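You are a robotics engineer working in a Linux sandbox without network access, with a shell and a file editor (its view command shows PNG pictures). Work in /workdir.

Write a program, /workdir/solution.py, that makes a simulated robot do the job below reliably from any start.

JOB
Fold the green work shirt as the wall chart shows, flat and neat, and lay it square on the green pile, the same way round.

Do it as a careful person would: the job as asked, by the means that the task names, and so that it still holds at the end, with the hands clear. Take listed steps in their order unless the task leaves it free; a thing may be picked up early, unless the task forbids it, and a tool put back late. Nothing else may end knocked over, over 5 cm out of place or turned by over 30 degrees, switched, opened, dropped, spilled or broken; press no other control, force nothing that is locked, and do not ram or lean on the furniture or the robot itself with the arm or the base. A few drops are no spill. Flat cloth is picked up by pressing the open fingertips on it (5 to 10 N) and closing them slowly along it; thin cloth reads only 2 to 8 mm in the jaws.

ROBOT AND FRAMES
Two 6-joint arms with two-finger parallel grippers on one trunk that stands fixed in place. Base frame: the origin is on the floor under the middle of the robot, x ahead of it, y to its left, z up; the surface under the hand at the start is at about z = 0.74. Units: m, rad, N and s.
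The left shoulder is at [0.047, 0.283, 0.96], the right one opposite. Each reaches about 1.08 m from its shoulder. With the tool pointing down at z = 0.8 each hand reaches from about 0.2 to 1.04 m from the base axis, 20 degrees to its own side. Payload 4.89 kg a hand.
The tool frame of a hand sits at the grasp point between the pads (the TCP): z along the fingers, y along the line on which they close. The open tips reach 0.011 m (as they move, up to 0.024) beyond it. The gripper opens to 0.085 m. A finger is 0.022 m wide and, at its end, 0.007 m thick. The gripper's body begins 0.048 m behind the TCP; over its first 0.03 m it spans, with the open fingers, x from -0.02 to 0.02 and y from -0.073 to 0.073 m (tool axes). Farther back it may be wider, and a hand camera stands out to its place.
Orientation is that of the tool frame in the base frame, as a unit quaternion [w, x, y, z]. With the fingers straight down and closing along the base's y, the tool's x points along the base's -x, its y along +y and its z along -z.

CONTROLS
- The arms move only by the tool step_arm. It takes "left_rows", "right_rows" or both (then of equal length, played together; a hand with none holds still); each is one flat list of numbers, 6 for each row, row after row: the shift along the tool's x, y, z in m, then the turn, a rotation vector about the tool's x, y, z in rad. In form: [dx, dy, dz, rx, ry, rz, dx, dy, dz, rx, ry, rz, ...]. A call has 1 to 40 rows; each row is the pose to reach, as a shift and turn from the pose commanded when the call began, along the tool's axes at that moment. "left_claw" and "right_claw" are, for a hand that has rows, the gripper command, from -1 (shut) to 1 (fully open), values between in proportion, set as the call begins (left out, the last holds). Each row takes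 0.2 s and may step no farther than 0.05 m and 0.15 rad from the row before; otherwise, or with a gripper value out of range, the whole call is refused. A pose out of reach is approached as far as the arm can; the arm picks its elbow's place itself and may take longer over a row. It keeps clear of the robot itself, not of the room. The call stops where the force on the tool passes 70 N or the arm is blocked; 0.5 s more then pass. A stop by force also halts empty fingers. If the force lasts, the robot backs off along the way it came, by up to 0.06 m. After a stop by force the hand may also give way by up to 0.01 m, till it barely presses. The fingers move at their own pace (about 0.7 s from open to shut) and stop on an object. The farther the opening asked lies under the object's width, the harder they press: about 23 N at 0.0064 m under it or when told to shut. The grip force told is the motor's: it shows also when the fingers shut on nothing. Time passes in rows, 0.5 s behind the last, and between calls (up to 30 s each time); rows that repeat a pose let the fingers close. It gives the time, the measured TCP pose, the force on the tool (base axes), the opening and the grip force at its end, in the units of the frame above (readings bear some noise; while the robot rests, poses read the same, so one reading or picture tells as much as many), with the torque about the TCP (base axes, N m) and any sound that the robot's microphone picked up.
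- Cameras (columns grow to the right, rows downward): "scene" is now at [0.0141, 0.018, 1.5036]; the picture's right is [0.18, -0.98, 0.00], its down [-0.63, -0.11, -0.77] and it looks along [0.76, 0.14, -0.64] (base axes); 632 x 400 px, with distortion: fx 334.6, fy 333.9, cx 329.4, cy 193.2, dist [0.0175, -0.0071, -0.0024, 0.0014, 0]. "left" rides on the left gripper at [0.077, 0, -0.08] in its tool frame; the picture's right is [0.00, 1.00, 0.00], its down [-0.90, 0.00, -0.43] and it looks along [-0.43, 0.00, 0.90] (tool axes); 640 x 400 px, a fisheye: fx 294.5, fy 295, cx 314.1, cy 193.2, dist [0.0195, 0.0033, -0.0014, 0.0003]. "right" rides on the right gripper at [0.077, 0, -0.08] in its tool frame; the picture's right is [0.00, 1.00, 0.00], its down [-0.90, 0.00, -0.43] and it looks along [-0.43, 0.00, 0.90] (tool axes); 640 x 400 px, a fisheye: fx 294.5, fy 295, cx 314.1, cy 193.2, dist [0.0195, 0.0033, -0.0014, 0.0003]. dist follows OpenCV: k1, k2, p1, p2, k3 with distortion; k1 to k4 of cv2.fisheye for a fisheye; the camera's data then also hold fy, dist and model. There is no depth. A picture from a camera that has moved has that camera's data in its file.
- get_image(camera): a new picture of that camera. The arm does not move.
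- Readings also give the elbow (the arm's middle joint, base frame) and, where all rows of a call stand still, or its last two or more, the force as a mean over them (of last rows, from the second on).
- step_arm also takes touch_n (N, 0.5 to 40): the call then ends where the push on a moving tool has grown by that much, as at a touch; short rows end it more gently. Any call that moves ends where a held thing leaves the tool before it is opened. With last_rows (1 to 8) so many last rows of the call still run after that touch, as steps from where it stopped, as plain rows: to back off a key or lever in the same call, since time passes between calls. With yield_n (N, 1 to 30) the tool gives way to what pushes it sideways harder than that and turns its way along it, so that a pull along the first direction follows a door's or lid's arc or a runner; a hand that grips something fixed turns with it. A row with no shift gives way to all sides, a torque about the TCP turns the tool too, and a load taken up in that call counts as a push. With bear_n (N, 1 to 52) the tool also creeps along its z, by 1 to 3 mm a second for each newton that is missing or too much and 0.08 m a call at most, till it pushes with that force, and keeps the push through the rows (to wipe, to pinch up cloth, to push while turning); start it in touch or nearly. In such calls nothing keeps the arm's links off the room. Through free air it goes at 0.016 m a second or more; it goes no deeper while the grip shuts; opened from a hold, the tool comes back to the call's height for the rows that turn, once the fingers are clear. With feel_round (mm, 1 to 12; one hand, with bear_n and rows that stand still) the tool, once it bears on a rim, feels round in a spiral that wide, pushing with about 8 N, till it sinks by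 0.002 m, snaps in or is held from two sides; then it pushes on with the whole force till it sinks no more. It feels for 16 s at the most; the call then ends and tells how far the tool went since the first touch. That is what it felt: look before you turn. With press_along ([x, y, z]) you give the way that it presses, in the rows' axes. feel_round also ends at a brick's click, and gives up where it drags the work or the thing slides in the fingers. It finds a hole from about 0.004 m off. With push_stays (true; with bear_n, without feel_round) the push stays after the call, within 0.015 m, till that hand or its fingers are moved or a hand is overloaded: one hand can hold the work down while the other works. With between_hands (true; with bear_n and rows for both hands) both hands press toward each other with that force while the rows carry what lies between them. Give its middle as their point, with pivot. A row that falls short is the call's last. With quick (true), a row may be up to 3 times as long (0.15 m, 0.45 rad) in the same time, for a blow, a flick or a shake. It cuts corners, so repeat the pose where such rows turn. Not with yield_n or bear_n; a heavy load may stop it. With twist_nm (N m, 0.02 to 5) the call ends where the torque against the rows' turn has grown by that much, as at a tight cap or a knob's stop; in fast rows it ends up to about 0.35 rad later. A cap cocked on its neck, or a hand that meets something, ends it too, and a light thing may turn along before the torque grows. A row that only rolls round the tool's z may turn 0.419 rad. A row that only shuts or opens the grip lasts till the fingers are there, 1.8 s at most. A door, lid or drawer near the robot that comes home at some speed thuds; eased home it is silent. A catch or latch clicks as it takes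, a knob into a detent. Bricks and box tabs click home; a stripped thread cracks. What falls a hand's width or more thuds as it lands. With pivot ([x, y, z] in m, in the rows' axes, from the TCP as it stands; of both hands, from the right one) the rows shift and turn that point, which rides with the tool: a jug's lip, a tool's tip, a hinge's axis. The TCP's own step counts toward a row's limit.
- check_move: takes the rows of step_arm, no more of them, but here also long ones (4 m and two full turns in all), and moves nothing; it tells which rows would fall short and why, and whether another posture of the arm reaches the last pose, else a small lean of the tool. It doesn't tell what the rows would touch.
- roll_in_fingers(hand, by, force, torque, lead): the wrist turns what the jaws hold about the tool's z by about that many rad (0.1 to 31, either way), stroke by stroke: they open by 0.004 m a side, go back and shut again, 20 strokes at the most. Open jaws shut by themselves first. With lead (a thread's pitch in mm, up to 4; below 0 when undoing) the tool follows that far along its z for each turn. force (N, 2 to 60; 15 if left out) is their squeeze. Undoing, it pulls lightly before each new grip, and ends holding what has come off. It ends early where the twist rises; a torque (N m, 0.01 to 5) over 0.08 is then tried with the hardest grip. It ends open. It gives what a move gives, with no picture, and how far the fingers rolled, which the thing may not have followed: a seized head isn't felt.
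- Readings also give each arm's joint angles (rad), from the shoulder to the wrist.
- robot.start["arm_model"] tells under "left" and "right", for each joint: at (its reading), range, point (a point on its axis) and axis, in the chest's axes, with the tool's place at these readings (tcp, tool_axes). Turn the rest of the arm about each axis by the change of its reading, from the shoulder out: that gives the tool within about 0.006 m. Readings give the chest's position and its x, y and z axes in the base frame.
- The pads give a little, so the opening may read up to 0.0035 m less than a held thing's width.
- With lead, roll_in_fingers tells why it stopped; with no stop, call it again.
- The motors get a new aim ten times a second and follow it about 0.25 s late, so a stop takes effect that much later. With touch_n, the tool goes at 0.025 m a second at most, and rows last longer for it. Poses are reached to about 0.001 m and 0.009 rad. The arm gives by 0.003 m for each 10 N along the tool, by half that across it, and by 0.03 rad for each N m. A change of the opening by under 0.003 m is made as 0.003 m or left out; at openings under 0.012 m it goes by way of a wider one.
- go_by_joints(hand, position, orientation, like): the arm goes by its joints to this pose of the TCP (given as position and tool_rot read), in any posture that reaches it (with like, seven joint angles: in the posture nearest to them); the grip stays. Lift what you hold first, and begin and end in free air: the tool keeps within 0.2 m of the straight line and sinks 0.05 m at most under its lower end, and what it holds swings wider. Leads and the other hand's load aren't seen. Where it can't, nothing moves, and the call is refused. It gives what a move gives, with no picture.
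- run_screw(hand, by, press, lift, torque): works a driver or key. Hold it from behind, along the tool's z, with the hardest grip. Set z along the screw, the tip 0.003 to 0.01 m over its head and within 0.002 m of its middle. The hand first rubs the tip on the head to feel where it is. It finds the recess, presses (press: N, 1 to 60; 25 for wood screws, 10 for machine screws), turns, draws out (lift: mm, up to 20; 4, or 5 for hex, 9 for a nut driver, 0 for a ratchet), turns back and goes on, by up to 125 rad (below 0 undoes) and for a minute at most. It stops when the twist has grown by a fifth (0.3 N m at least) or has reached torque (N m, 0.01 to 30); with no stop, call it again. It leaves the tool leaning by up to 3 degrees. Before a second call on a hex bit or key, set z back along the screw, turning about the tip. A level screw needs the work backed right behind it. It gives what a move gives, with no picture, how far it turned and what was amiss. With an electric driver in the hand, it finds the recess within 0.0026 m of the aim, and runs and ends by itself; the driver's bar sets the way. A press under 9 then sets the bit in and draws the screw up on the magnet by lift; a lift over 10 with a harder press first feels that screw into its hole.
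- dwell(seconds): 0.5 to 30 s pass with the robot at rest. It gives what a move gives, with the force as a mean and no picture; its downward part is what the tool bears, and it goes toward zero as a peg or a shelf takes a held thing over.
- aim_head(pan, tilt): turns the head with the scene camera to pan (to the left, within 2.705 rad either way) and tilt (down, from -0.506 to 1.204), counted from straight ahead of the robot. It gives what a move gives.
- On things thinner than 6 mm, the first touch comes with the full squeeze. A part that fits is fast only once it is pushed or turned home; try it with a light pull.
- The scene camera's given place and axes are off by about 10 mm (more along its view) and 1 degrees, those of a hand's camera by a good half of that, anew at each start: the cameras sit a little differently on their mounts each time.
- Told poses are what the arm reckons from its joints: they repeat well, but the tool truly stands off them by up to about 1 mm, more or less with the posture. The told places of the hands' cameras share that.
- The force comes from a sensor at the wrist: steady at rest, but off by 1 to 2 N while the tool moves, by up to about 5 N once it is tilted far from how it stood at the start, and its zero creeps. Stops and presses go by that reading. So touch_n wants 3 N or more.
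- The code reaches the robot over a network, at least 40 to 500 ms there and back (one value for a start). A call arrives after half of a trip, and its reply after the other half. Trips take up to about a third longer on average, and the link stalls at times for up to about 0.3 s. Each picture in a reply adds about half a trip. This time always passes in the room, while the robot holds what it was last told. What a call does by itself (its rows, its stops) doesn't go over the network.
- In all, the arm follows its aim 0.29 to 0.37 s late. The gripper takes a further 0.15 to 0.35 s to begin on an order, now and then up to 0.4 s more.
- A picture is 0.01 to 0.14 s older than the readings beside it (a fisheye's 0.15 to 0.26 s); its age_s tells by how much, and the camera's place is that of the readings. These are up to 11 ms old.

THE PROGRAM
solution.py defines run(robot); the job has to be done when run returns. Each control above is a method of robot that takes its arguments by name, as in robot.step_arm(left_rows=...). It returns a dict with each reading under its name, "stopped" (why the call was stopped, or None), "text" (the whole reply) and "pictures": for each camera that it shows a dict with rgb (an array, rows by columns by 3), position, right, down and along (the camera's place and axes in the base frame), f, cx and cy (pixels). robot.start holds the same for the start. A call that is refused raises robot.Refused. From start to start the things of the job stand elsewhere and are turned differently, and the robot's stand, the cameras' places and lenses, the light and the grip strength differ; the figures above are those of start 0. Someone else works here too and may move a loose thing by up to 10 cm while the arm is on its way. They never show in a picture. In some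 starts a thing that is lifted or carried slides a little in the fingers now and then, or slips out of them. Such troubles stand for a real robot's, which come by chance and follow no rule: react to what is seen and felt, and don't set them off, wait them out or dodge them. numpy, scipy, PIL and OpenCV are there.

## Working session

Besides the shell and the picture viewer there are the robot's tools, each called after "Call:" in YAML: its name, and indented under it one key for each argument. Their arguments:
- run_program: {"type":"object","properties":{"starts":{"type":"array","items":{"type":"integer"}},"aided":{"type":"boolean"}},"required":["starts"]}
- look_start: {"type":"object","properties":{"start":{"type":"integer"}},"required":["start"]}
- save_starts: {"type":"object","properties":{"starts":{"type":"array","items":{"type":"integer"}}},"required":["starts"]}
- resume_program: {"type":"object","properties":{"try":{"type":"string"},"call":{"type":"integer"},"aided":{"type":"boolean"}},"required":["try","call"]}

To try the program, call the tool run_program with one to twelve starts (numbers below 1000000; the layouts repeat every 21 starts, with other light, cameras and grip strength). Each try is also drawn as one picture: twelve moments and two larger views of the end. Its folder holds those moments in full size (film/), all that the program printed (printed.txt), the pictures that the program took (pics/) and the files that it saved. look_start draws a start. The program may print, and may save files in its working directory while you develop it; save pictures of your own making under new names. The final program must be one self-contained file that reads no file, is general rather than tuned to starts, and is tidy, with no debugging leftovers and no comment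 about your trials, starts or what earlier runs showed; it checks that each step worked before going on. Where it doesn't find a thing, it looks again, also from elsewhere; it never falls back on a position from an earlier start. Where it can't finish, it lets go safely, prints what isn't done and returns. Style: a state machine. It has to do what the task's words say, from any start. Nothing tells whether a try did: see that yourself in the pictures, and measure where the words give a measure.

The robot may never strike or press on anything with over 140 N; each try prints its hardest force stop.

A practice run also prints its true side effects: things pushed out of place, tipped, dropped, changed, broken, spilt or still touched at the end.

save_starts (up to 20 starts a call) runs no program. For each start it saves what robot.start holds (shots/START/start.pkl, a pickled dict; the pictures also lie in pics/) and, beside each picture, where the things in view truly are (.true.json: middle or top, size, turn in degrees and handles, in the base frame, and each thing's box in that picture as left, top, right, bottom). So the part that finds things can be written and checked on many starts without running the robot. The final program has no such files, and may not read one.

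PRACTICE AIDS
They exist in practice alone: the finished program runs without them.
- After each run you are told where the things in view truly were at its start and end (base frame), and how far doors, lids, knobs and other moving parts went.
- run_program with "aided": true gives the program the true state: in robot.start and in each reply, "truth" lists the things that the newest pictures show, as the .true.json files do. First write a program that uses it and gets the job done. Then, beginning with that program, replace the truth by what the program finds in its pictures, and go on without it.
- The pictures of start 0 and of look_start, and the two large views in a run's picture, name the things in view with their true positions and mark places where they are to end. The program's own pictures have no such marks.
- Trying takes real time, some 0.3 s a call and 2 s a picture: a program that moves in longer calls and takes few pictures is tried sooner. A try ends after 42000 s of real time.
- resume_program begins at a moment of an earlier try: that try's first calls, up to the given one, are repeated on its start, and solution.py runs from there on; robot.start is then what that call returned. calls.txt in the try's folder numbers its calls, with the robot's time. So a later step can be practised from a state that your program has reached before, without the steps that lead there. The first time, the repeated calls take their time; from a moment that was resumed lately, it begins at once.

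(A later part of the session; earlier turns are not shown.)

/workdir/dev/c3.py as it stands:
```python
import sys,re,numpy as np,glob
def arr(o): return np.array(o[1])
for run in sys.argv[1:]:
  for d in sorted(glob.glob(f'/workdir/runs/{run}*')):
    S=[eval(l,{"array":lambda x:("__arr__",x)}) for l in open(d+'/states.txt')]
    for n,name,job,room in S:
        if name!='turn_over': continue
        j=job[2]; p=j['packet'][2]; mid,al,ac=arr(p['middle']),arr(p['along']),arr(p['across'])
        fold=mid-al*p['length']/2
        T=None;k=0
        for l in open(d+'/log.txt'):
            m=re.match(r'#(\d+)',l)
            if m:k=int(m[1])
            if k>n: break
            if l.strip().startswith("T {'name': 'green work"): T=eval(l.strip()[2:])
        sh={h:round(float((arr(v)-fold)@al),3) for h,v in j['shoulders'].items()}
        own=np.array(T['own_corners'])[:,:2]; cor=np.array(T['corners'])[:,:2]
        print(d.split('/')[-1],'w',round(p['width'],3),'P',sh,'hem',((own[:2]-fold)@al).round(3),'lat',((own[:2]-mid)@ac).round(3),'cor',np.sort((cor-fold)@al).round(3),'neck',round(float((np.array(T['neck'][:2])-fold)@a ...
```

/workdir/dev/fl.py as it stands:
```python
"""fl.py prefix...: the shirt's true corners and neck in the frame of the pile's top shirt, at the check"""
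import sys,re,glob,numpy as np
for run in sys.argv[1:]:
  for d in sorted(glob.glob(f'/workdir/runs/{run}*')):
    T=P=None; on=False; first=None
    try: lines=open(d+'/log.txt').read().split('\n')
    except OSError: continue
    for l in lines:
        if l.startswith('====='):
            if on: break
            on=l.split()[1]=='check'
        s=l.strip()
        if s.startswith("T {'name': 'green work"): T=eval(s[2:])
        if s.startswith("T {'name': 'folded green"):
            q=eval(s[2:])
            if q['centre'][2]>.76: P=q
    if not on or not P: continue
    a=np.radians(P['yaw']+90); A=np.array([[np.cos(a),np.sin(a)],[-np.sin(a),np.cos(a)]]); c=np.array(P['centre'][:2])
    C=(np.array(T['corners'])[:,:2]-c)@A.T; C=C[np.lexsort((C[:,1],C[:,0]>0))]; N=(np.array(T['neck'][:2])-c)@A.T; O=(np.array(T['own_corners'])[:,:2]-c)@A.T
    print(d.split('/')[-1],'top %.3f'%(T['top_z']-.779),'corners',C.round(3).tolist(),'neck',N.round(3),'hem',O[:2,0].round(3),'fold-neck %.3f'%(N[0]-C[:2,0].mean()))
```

```bash
cd /workdir/dev && ls ../runs | grep 018 && python c3.py 018; python fl.py 018; python f2.py 018; grep -H "UNLIKE\|REFUSED\|Traceback" ../runs/018*/log.txt; cat ../runs/018*/printed.txt
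```

```text
018_start45
018_start46
018_start48
018_start49
018_start50
018_start51
018_start54
018_start57
018_start58
018_start59
018_start61
018_start62
018_start46 w 0.282 P {'left': 0.34, 'right': 0.344} hem [0.328 0.321] lat [-0.062  0.065] cor [0.013 0.014 0.327 0.342] neck 0.342
018_start48 w 0.274 P {'left': 0.345, 'right': 0.343} hem [0.328 0.325] lat [-0.072  0.06 ] cor [0.008 0.014 0.304 0.34 ] neck 0.339
018_start49 w 0.29 P {'left': 0.351, 'right': 0.34} hem [0.325 0.307] lat [-0.039  0.124] cor [0.004 0.009 0.306 0.328] neck 0.338
018_start54 w 0.276 P {'left': 0.346, 'right': 0.333} hem [0.332 0.328] lat [-0.064  0.063] cor [0.008 0.012 0.321 0.324] neck 0.338
018_start58 w 0.273 P {'left': 0.339, 'right': 0.33} hem [0.338 0.323] lat [-0.033  0.083] cor [0.004 0.014 0.318 0.329] neck 0.332
018_start59 w 0.28 P {'left': 0.34, 'right': 0.335} hem [0.336 0.324] lat [-0.045  0.071] cor [0.012 0.013 0.324 0.329] neck 0.34
018_start61 w 0.279 P {'left': 0.333, 'right': 0.34} hem [0.328 0.321] lat [-0.098  0.033] cor [0.007 0.02  0.312 0.335] neck 0.338
018_start62 w 0.288 P {'left': 0.335, 'right': 0.342} hem [0.319 0.321] lat [-0.07   0.075] cor [0.009 0.01  0.313 0.339] neck 0.34
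018_start46 top 0.035 corners [[-0.179, -0.138], [-0.18, 0.145], [0.142, -0.134], [0.151, 0.128]] neck [0.144 0.005] hem [0.131 0.123] fold-neck 0.324
018_start48 top 0.036 corners [[-0.17, -0.138], [-0.189, 0.136], [0.136, -0.125], [0.134, 0.136]] neck [0.143 0.01 ] hem [0.14  0.141] fold-neck 0.322
018_start49 top 0.034 corners [[-0.17, -0.149], [-0.187, 0.133], [0.142, -0.156], [0.141, 0.136]] neck [0.142 0.03 ] hem [0.145 0.124] fold-neck 0.321
018_start54 top 0.033 corners [[-0.161, -0.151], [-0.182, 0.118], [0.162, -0.121], [0.134, 0.156]] neck [0.15  0.021] hem [0.152 0.154] fold-neck 0.322
018_start58 top 0.033 corners [[-0.164, -0.129], [-0.167, 0.132], [0.145, -0.156], [0.163, 0.127]] neck [0.149 0.003] hem [0.174 0.148] fold-neck 0.314
018_start59 top 0.038 corners [[-0.153, -0.132], [-0.161, 0.138], [0.136, -0.131], [0.151, 0.144]] neck [0.14  0.004] hem [0.155 0.126] fold-neck 0.297
018_start61 top 0.038 corners [[-0.165, -0.135], [-0.183, 0.132], [0.156, -0.127], [0.142, 0.155]] neck [0.148 0.004] hem [0.15  0.141] fold-neck 0.322
018_start62 top 0.038 corners [[-0.175, -0.125], [-0.184, 0.148], [0.132, -0.139], [0.137, 0.153]] neck [0.148 0.004] hem [0.134 0.124] fold-neck 0.328
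018_start46 truth-box [0.002 0.   ] angle truth-box -0.0 hands [array([-0.101,  0.287]), array([0.159, 0.   ])]
    96 [[-0.175, -0.138], [-0.174, 0.145], [0.143, -0.134], [0.153, 0.128]] [0.147 0.005] top 0.037
    97 [[-0.175, -0.138], [-0.174, 0.145], [0.143, -0.134], [0.153, 0.128]] [0.147 0.005] top 0.037
    98 [[-0.175, -0.138], [-0.176, 0.145], [0.143, -0.134], [0.153, 0.128]] [0.146 0.005] top 0.036
    103 [[-0.177, -0.137], [-0.179, 0.145], [0.143, -0.134], [0.153, 0.128]] [0.146 0.005] top 0.035
018_start48 truth-box [ 0.003 -0.001] angle truth-box -0.0 hands [array([-0.076,  0.295]), array([ 0.159, -0.001])]
    112 [[-0.165, -0.139], [-0.184, 0.133], [0.149, -0.117], [0.136, 0.135]] [0.155 0.008] top 0.044
    113 [[-0.165, -0.14], [-0.185, 0.134], [0.139, -0.126], [0.136, 0.135]] [0.146 0.009] top 0.039
    114 [[-0.164, -0.14], [-0.185, 0.134], [0.139, -0.126], [0.136, 0.135]] [0.146 0.009] top 0.038
    120 [[-0.168, -0.139], [-0.186, 0.135], [0.139, -0.126], [0.136, 0.135]] [0.145 0.01 ] top 0.037
018_start49 truth-box [-0.     0.001] angle truth-box -0.4 hands [array([-0.053,  0.3  ]), array([0.159, 0.018])]
    95 [[-0.171, -0.147], [-0.185, 0.133], [0.14, -0.156], [0.141, 0.136]] [0.145 0.029] top 0.036
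    96 [[-0.171, -0.147], [-0.184, 0.134], [0.14, -0.155], [0.141, 0.136]] [0.145 0.029] top 0.036
    97 [[-0.171, -0.147], [-0.185, 0.134], [0.14, -0.156], [0.141, 0.136]] [0.143 0.03 ] top 0.035
    102 [[-0.172, -0.148], [-0.187, 0.134], [0.14, -0.156], [0.141, 0.136]] [0.142 0.031] top 0.033
018_start54 truth-box [ 0.    -0.002] angle truth-box -0.6 hands [array([-0.041,  0.302]), array([0.159, 0.011])]
    94 [[-0.159, -0.153], [-0.178, 0.119], [0.161, -0.125], [0.136, 0.152]] [0.154 0.015] top 0.039
    96 [[-0.16, -0.153], [-0.179, 0.119], [0.161, -0.125], [0.136, 0.152]] [0.153 0.016] top 0.035
    97 [[-0.16, -0.153], [-0.179, 0.119], [0.161, -0.125], [0.136, 0.152]] [0.152 0.017] top 0.035
    101 [[-0.161, -0.152], [-0.18, 0.119], [0.161, -0.125], [0.136, 0.152]] [0.151 0.018] top 0.033
018_start58 truth-box [0.003 0.001] angle truth-box -0.6 hands [array([0.007, 0.304]), array([ 0.158, -0.001])]
    103 [[-0.156, -0.137], [-0.156, 0.136], [0.146, -0.155], [0.167, 0.126]] [0.153 0.003] top 0.036
    104 [[-0.155, -0.136], [-0.155, 0.136], [0.146, -0.155], [0.167, 0.126]] [0.152 0.003] top 0.036
    105 [[-0.153, -0.137], [-0.158, 0.136], [0.146, -0.156], [0.167, 0.126]] [0.152 0.003] top 0.034
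    110 [[-0.165, -0.127], [-0.165, 0.135], [0.146, -0.156], [0.167, 0.126]] [0.151 0.003] top 0.032
018_start59 truth-box [-0.001 -0.001] angle truth-box -0.3 hands [array([-0.005,  0.306]), array([ 0.158, -0.001])]
    84 [[-0.151, -0.127], [-0.157, 0.133], [0.135, -0.134], [0.151, 0.143]] [ 0.154 -0.   ] top 0.054
    85 [[-0.152, -0.13], [-0.155, 0.135], [0.135, -0.133], [0.15, 0.143]] [0.145 0.   ] top 0.045
    86 [[-0.152, -0.13], [-0.155, 0.136], [0.135, -0.133], [0.15, 0.143]] [0.145 0.   ] top 0.045
    93 [[-0.153, -0.132], [-0.158, 0.138], [0.135, -0.133], [0.151, 0.143]] [0.139 0.002] top 0.037
018_start61 truth-box [0.001 0.002] angle truth-box -0.2 hands [array([0.02 , 0.304]), array([ 0.157, -0.002])]
    95 [[-0.153, -0.133], [-0.179, 0.134], [0.157, -0.126], [0.143, 0.157]] [0.149 0.005] top 0.047
    96 [[-0.153, -0.132], [-0.178, 0.134], [0.156, -0.126], [0.143, 0.157]] [0.149 0.005] top 0.047
    97 [[-0.163, -0.131], [-0.181, 0.135], [0.156, -0.126], [0.143, 0.157]] [0.148 0.005] top 0.038
    102 [[-0.166, -0.133], [-0.182, 0.134], [0.156, -0.126], [0.143, 0.157]] [0.148 0.005] top 0.038
018_start62 truth-box [0.001 0.002] angle truth-box -0.0 hands [array([0.008, 0.303]), array([ 0.159, -0.001])]
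    103 [[-0.173, -0.124], [-0.182, 0.151], [0.133, -0.136], [0.137, 0.154]] [0.149 0.006] top 0.038
    104 [[-0.173, -0.124], [-0.182, 0.151], [0.133, -0.136], [0.137, 0.154]] [0.149 0.006] top 0.038
    105 [[-0.172, -0.124], [-0.182, 0.151], [0.133, -0.136], [0.137, 0.155]] [0.149 0.006] top 0.038
    110 [[-0.174, -0.123], [-0.183, 0.15], [0.133, -0.136], [0.137, 0.155]] [0.149 0.006] top 0.038
../runs/018_start46/log.txt:UNLIKE the shirt does not lie square on the pile
../runs/018_start48/log.txt:UNLIKE the shirt does not lie square on the pile
../runs/018_start49/log.txt:UNLIKE the shirt does not lie square on the pile
../runs/018_start54/log.txt:UNLIKE the shirt does not lie square on the pile
../runs/018_start59/log.txt:UNLIKE the shirt does not lie square on the pile
../runs/018_start62/log.txt:UNLIKE the shirt does not lie face down with one side in
../runs/018_start62/log.txt:UNLIKE the shirt does not lie square on the pile
The shirt lies folded on the pile.
The shirt lies folded on the pile.
The shirt lies folded on the pile.
The shirt lies folded on the pile.
The shirt lies folded on the pile.
The shirt lies folded on the pile.
The shirt lies folded on the pile.
The shirt lies folded on the pile.
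```

```bash
cd /workdir/dev && cat hm.py stage.py f2.py pm.py
```

```text
"""hm.py run,run : height map over the pile's top (true z .779) from the scan views."""
from fin import *
from scipy.ndimage import median_filter
def scans(run):
    L=open(f'/workdir/runs/{run}/log.txt').read().split('\n')
    ns=[int(L[i+1].split()[0][1:]) for i,l in enumerate(L[:-1]) if l.strip()=='scan' and L[i+1].startswith('#')]
    return [ns[i:i+3] for i in range(0,len(ns)-2,3)]
def heights(R,ns,k=600,hx=.23,hy=.19):
    box=R.room.pile; px,py=int(2*hy*k),int(2*hx*k); b,a=np.meshgrid((px/2-np.arange(px))/k,(np.arange(py)-py/2)/k,indexing='ij')
    g=(box.middle+a[...,None]*box.along+b[...,None]*box.across).astype('f4'); V=[R.view(n) for n in ns]
    G=[np.log(v.picture['rgb'].astype('f4').mean(2)+5) for v in V]; hs=np.arange(-.004,.125,.0015); S=[]
    B=lambda x,s:cv2.GaussianBlur(x,(0,0),s)
    for h in hs:
        I=[v.sample(q,g,h) for v,q in zip(V,G)]; I=[B(i,.7)-B(i,3) for i in I]; I=[i/np.sqrt(B(i*i,2.5)+2e-5) for i in I]
        S.append(B(I[0]*I[1]+I[1]*I[2]+I[0]*I[2],4.5)/3)
    S=np.array(S); best=S.argmax(0); H=median_filter(hs[best],7); conf=S.max(0)
    col=np.zeros((px,py,3),'u1'); v=V[1]; u,w=v.pixels(np.dstack([g,(TABLE+H).astype('f4')]))
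    col=np.clip(cv2.remap(v.picture['rgb'],u,w,cv2.INTER_CUBIC)*(185/np.exp(v.wood[2])),0,255).astype('u1')[...,::-1]
    return a,b,H-.039,conf,np.ascontiguousarray(col)
if __name__=='__main__':
    o=dict(cols=4,z=1.6); o.update(eval(sys.argv[2]) if len(sys.argv)>2 else {}); ims=[]
    for run in sys.argv[1].split(','):
        if not scans(run): continue
        R=Light(run)
        for ns in scans(run):
            a,b,H,conf,col=heights(R,ns); m=(abs(a+.01)<.14)&(abs(b)<.12)&(conf>.25)
            print(run,ns,'top',round(R.T[ns[0]]['top_z']-.779,3),'mean z',round(R.T[ns[0]]['centre'][2]-.779,3),'pct 5/50/95/99',np.percentile(H[m],[5,50,95,99]).round(3),'conf',round(float(np.median(conf)),2))
            c=cv2.applyColorMap(np.clip(H/.06*255,0,255).astype('u1'),cv2.COLORMAP_JET); c[conf<.2]=128; c[H<-.02]=0
            for im in(col,c):
                im=cv2.resize(im,None,fx=o['z'],fy=o['z'],interpolation=cv2.INTER_CUBIC); k=600*o['z']; p=lambda x,y:(int(im.shape[1]/2+x*k),int(im.shape[0]/2-y*k))
                for x in(-1,1):
                    for y in(-1,1): cv2.line(im,p(x*.18,y*.143),p(x*.15,y*.143),(255,255,255),1); cv2.line(im,p(x*.18,y*.143),p(x*.18,y*.113),(255,255,255),1)
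                cv2.putText(im,run,(4,14),0,.5,(0,255,255),1); ims.append(im)
    sheet(ims,o['cols'])
"""stage.py batch state [starts] -> pics/a.png: merged top views at the look of a state, with truth."""
import sys,pickle,os; from rv import *
def get(run):
    return Run(run)
def merged(R,ns,mid,hx,hy,k=700,h=.005,gain=1.):
    px,py=int(2*hx*k),int(2*hy*k)
    g=np.stack(np.meshgrid(mid[0]+(px/2-np.arange(px))/k,mid[1]+(py/2-np.arange(py))/k,indexing='ij'),-1).astype('f4')
    best=np.full((px,py),-9.);out=np.zeros((px,py,3),'u1')
    for n in ns:
        v=R.view(n); u,w=v.pixels(np.dstack([g,np.full((px,py),TABLE+h,'f4')]))
        wood=np.exp(v.wood[2]); im=np.clip(cv2.remap(v.picture['rgb'],u,w,cv2.INTER_CUBIC)*(gain*175/wood),0,255).astype('u1')[...,::-1]
        d=np.linalg.norm(np.dstack([g-v.place[:2],np.full((px,py),v.place[2]-TABLE)]),axis=2)
        fing=cv2.remap(grown((v.kinds==UNSEEN)|(v.kinds==THING)&(np.arange(400)[:,None]>215),3).astype('u1'),u,w,cv2.INTER_NEAREST)
        sc=np.where((u>2)&(u<637)&(w>2)&(w<397),-d-2*fing,-8)
        m=sc>best; out[m]=im[m]; best[m]=sc[m]
    class T: pass
    t=T(); t.im=np.ascontiguousarray(out); t.p=lambda q:(int(round(py/2-(q[1]-mid[1])*k)),int(round(px/2-(q[0]-mid[0])*k)))
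    t.dot=lambda q,c=(0,0,255),r=2:cv2.circle(t.im,t.p(q),r,c,-1)
    t.line=lambda a,b,c=(0,255,255):cv2.line(t.im,t.p(a),t.p(b),c,1)
    t.text=lambda s,y=16:cv2.putText(t.im,s,(4,y),0,.5,(0,255,255),1)
    def grip(pos,yaw,op=.045):
        for s in(-1,1): m=vec(*pos[:2])+s*left_of(heading(yaw))*op/2; t.line(m-.011*heading(yaw),m+.011*heading(yaw))
    t.grip=grip
    return t
def looks(R,state,which=0):
    """hand pictures of the which-th visit to a state, taken after the hands were raised"""
    ns=[n for n in sorted(R.state) if R.state[n]==state]; visits=[]
    log=open(f'/workdir/runs/{R.run}/log.txt').read().split('\n'); cur=None; out=[]; n=0; moved=False
    for l in log:
        if l.startswith('====='):
            cur=[] if l.split()[1]==state else None; moved=False
            if cur is not None: out.append(cur)
        m=re.match(r'#(\d+) \S+ (\S+) rows=\d+ (\{.*\})',l)
        if m and cur is not None:
            if m[2]=='step_arm': moved=True
            elif moved and 'scene' not in m[3]: cur.append(int(m[1]))
    return out[which] if len(out)>which else []
if __name__=='__main__':
    b,state=sys.argv[1:3]; starts=sys.argv[3].split(',') if len(sys.argv)>3 and sys.argv[3]!='all' else sorted((d.split('start')[1] for d in glob.glob(f'/workdir/runs/{b}_*')),key=int)
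    o=dict(k=700,cols=3,hx=.3,hy=.4,h=.005,which=0); o.update(eval(sys.argv[4]) if len(sys.argv)>4 else {})
    ims=[]
    for s in starts:
        R=Run(f'{b}_start{s}'); ns=looks(R,state,o['which'])
        if not ns: continue
        T=R.T[ns[-1]]; P=np.array(T['own_corners']+[T['neck']])[:,:2]; mid=(P.min(0)+P.max(0))/2
        if state=='square_up': mid=R.room.pile.middle
        t=merged(R,ns,mid,o['hx'],o['hy'],o['k'],o['h'])
        for q in P: t.dot(q)
        for n,p in R.pinch.items():
            if R.state.get(n)==state and n>ns[0] and n<ns[-1]+3:
                for pos,yaw in p.values(): t.grip(pos,yaw)
        t.text(f"{s} top {T['top_z']-.74:.3f}"); ims.append(t.im)
        print(s,ns,'own',np.round(np.array(T['own_corners'])-[0,0,.74],3).tolist(),'neck',T['neck'])
    sheet(ims,o['cols'])
import sys,re,glob,numpy as np
for run in sys.argv[1:]:
  for d in sorted(glob.glob(f'/workdir/runs/{run}*')):
    S=[eval(l,{"array":lambda x:("__arr__",x)}) for l in open(d+'/states.txt')]
    S=[s for s in S if s[1]=='smooth_chest']
    if not S: continue
    n,_,job,room=S[0]; p=room[2]['pile'][2]; P=None; Ts=[]; k=0
    for l in open(d+'/log.txt'):
        m=re.match(r'#(\d+) (\S+)',l)
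        if m: k,st=int(m[1]),m[2]
        s=l.strip()
        if s.startswith("T {'name': 'folded green") and k<=n:
            q=eval(s[2:])
            if q['centre'][2]>.76: P=q
        if s.startswith("T {'name': 'green work") and k>=n-2 and st in('turn_over','smooth_chest'): Ts.append((k,eval(s[2:])))
    a=p['angle']; A=np.array([[np.cos(a),np.sin(a)],[-np.sin(a),np.cos(a)]]); c=np.array(p['middle'][1])
    print(d.split('/')[-1],'truth-box',((np.array(P['centre'][:2])-c)@A.T).round(3),'angle truth-box %.1f'%(P['yaw']+90-np.degrees(a)),'hands',[((np.array(job[2]['arms'][2]['position'][h][1][:2])-c)@A.T).round(3) for h in('left','right')])
    for k,T in Ts[:3]+Ts[-1:]:
        C=(np.array(T['corners'])[:,:2]-c)@A.T; C=C[np.lexsort((C[:,1],C[:,0]>0))]
        print('   ',k,C.round(3).tolist(),((np.array(T['neck'][:2])-c)@A.T).round(3),'top %.3f'%(T['top_z']-.779))
"""pm.py cols width run:n,n,n run:n ... -> pics/a.png ; n = my call number. Hand pictures are turned upright."""
import sys,re,glob,cv2,numpy as np
def files(run):
    ns=[int(m[1]) for l in open(f'/workdir/runs/{run}/log.txt') for m in [re.match(r'#(\d+) \S+ get_image',l)] if m]
    fs=sorted(f for f in glob.glob(f'/workdir/runs/{run}/pics/*.png') if '/000_' not in f)
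    if len(fs)==len(ns)+1: fs=fs[1:]
    return dict(zip(ns,fs))
def sheet(ims,cols,fn='/workdir/pics/a.png'):
    while len(ims)%cols: ims.append(ims[0]*0)
    cv2.imwrite(fn,np.vstack([np.hstack(ims[i:i+cols]) for i in range(0,len(ims),cols)]))
if __name__=='__main__':
    cols,w=int(sys.argv[1]),int(sys.argv[2]); ims=[]
    for a in sys.argv[3:]:
        run,ns=a.split(':'); F=files(run)
        for n in ns.split(','):
            im=cv2.imread(F[int(n)])
            if 'scene' not in F[int(n)]: im=im[::-1,::-1]
            im=cv2.resize(im,(w,w*400//632),interpolation=cv2.INTER_AREA if w<632 else cv2.INTER_CUBIC); cv2.putText(im,run.split('start')[1]+':'+n,(4,16),0,.55,(0,255,255),2); ims.append(im)
    sheet(ims,cols)
```

```bash
cd /workdir/dev && ls ../runs/018_start45 ../runs/018_start50; tail -3 ../runs/018_start45/* 2>/dev/null | head -20; python hm.py 018_start46,018_start48,018_start49,018_start54,018_start58,018_start59,018_start61,018_start62 "dict(cols=4,z=1.4)"
```

```text
../runs/018_start45:
log.txt
pics
printed.txt
solution.py
states.txt

../runs/018_start50:
log.txt
pics
printed.txt
solution.py
states.txt
018_start46 [109, 111, 113] top 0.035 mean z 0.012 pct 5/50/95/99 [0.006 0.018 0.029 0.032] conf 0.57
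018_start48 [126, 128, 130] top 0.036 mean z 0.012 pct 5/50/95/99 [0.013 0.024 0.033 0.036] conf 0.53
018_start49 [108, 110, 112] top 0.034 mean z 0.011 pct 5/50/95/99 [0.006 0.018 0.029 0.032] conf 0.61
018_start54 [107, 109, 111] top 0.033 mean z 0.011 pct 5/50/95/99 [0.006 0.017 0.029 0.032] conf 0.59
018_start58 [116, 118, 120] top 0.033 mean z 0.012 pct 5/50/95/99 [0.01  0.023 0.029 0.033] conf 0.55
018_start59 [99, 101, 103] top 0.038 mean z 0.014 pct 5/50/95/99 [0.011 0.024 0.033 0.036] conf 0.58
018_start61 [108, 110, 112] top 0.038 mean z 0.012 pct 5/50/95/99 [0.01  0.026 0.035 0.038] conf 0.49
018_start62 [116, 118, 120] top 0.038 mean z 0.012 pct 5/50/95/99 [0.005 0.02  0.03  0.035] conf 0.51
```

View /workdir/pics/a.png

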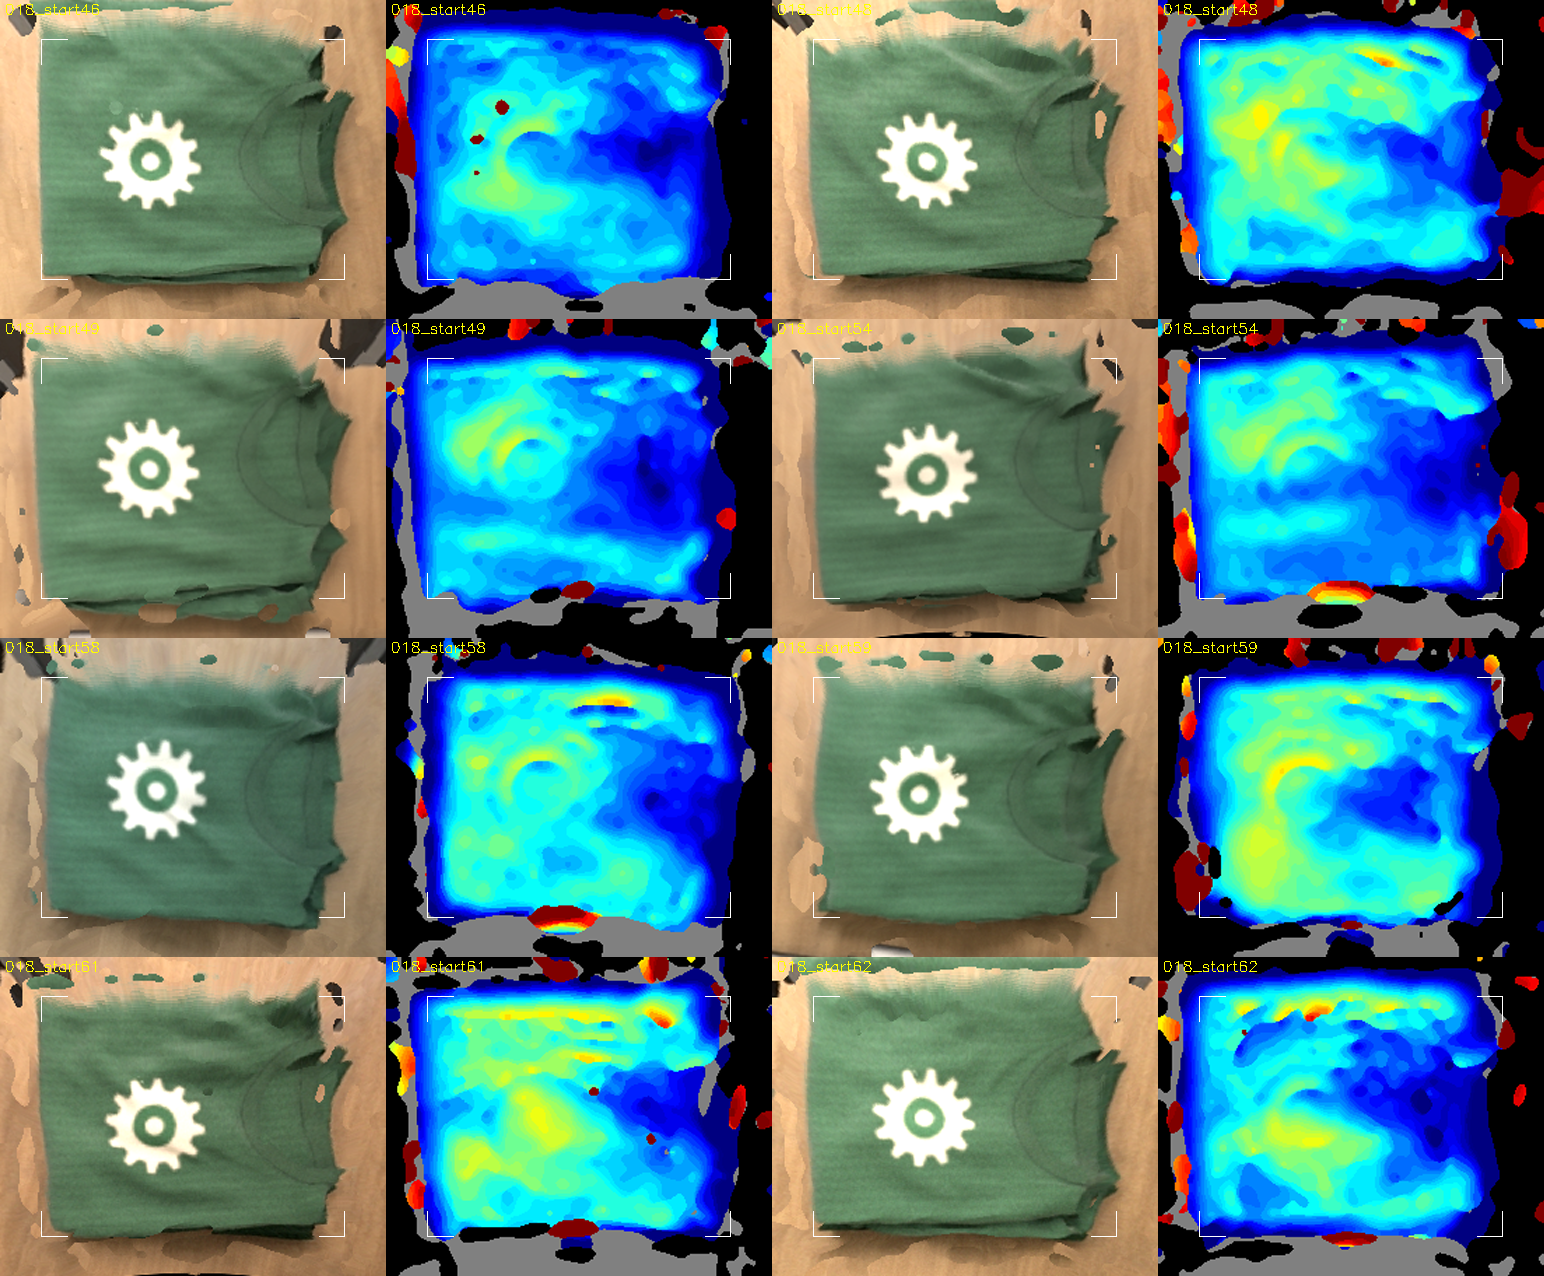

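```bash
cd /workdir/runs; for s in 45 50 51 57; do echo $s; wc -c 018_start$s/*.txt; ls 018_start$s/pics | wc -l; tail -4 018_start$s/log.txt | cut -c1-200; done
```

```text
45
3250 018_start45/log.txt
   0 018_start45/printed.txt
5251 018_start45/states.txt
8501 total
18
#12 take_heap step_arm rows=3 {'bear_n': 6.5} t=17.8 wall=426 stopped=None
     left [0.5761, -0.0047, 0.7641] F [-2.2, 0.9, 7.8] w 0.0364
     right [0.8163, -0.0586, 0.7745] F [0.7, 0.1, 5.0] w 0.0364
     T {'name': 'green work shirt', 'centre': [0.701, -0.04, 0.778], 'corners': [[0.567, 0.023, 0.741], [0.667, -0.149, 0.771], [0.839, -0.055, 0.742], [0.728, 0.078, 0.751]], 'top_z': 0.879, 'own_cor
50
 8192 018_start50/log.txt
    0 018_start50/printed.txt
11954 018_start50/states.txt
20146 total
20
     pinch {'right': ([0.518, 0.057, 0.743], -0.34)}
#20 take_second_corner step_arm rows=7 {'quick': True, 'right_claw': 0.0588235294117645} t=38.2 wall=2761 stopped=None
     right [0.5189, 0.0565, 0.7644] F [-1.1, -0.9, 4.5] w 0.0448
     T {'name': 'green work shirt', 'centre': [0.713, -0.143, 0.752], 'corners': [[0.494, 0.066, 0.75], [0.533, -0.309, 0.772], [0.837, -0.366, 0.746], [0.841, 0.272, 0.754]], 'top_z': 0.802, 'own_cor
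51
 8445 018_start51/log.txt
    0 018_start51/printed.txt
12089 018_start51/states.txt
20534 total
20
     T {'name': 'green work shirt', 'centre': [0.844, -0.457, 0.751], 'corners': [[0.594, -0.263, 0.746], [0.684, -0.65, 0.75], [0.971, -0.659, 0.768], [0.946, -0.035, 0.764]], 'top_z': 0.817, 'own_co
#21 take_second_corner step_arm rows=3 {'bear_n': 6.5} t=36.0 wall=2630 stopped=None
     right [0.6062, -0.2771, 0.7639] F [-1.7, -0.2, 6.3] w 0.0456
     T {'name': 'green work shirt', 'centre': [0.844, -0.457, 0.751], 'corners': [[0.595, -0.263, 0.747], [0.684, -0.65, 0.75], [0.971, -0.659, 0.768], [0.946, -0.035, 0.764]], 'top_z': 0.817, 'own_co
57
 8339 018_start57/log.txt
    0 018_start57/printed.txt
12054 018_start57/states.txt
20393 total
20
     right [0.5104, 0.0501, 0.7641] F [0.0, -0.2, 3.0] w 0.0452
     T {'name': 'green work shirt', 'centre': [0.732, -0.158, 0.76], 'corners': [[0.487, 0.057, 0.749], [0.544, -0.39, 0.782], [0.856, -0.359, 0.796], [0.856, 0.266, 0.751]], 'top_z': 0.825, 'own_corn
#21 take_second_corner step_arm rows=3 {'bear_n': 6.5} t=38.2 wall=2770 stopped=None
     right [0.5105, 0.0502, 0.7637] F [-0.5, -0.2, 7.0] w 0.0456
```

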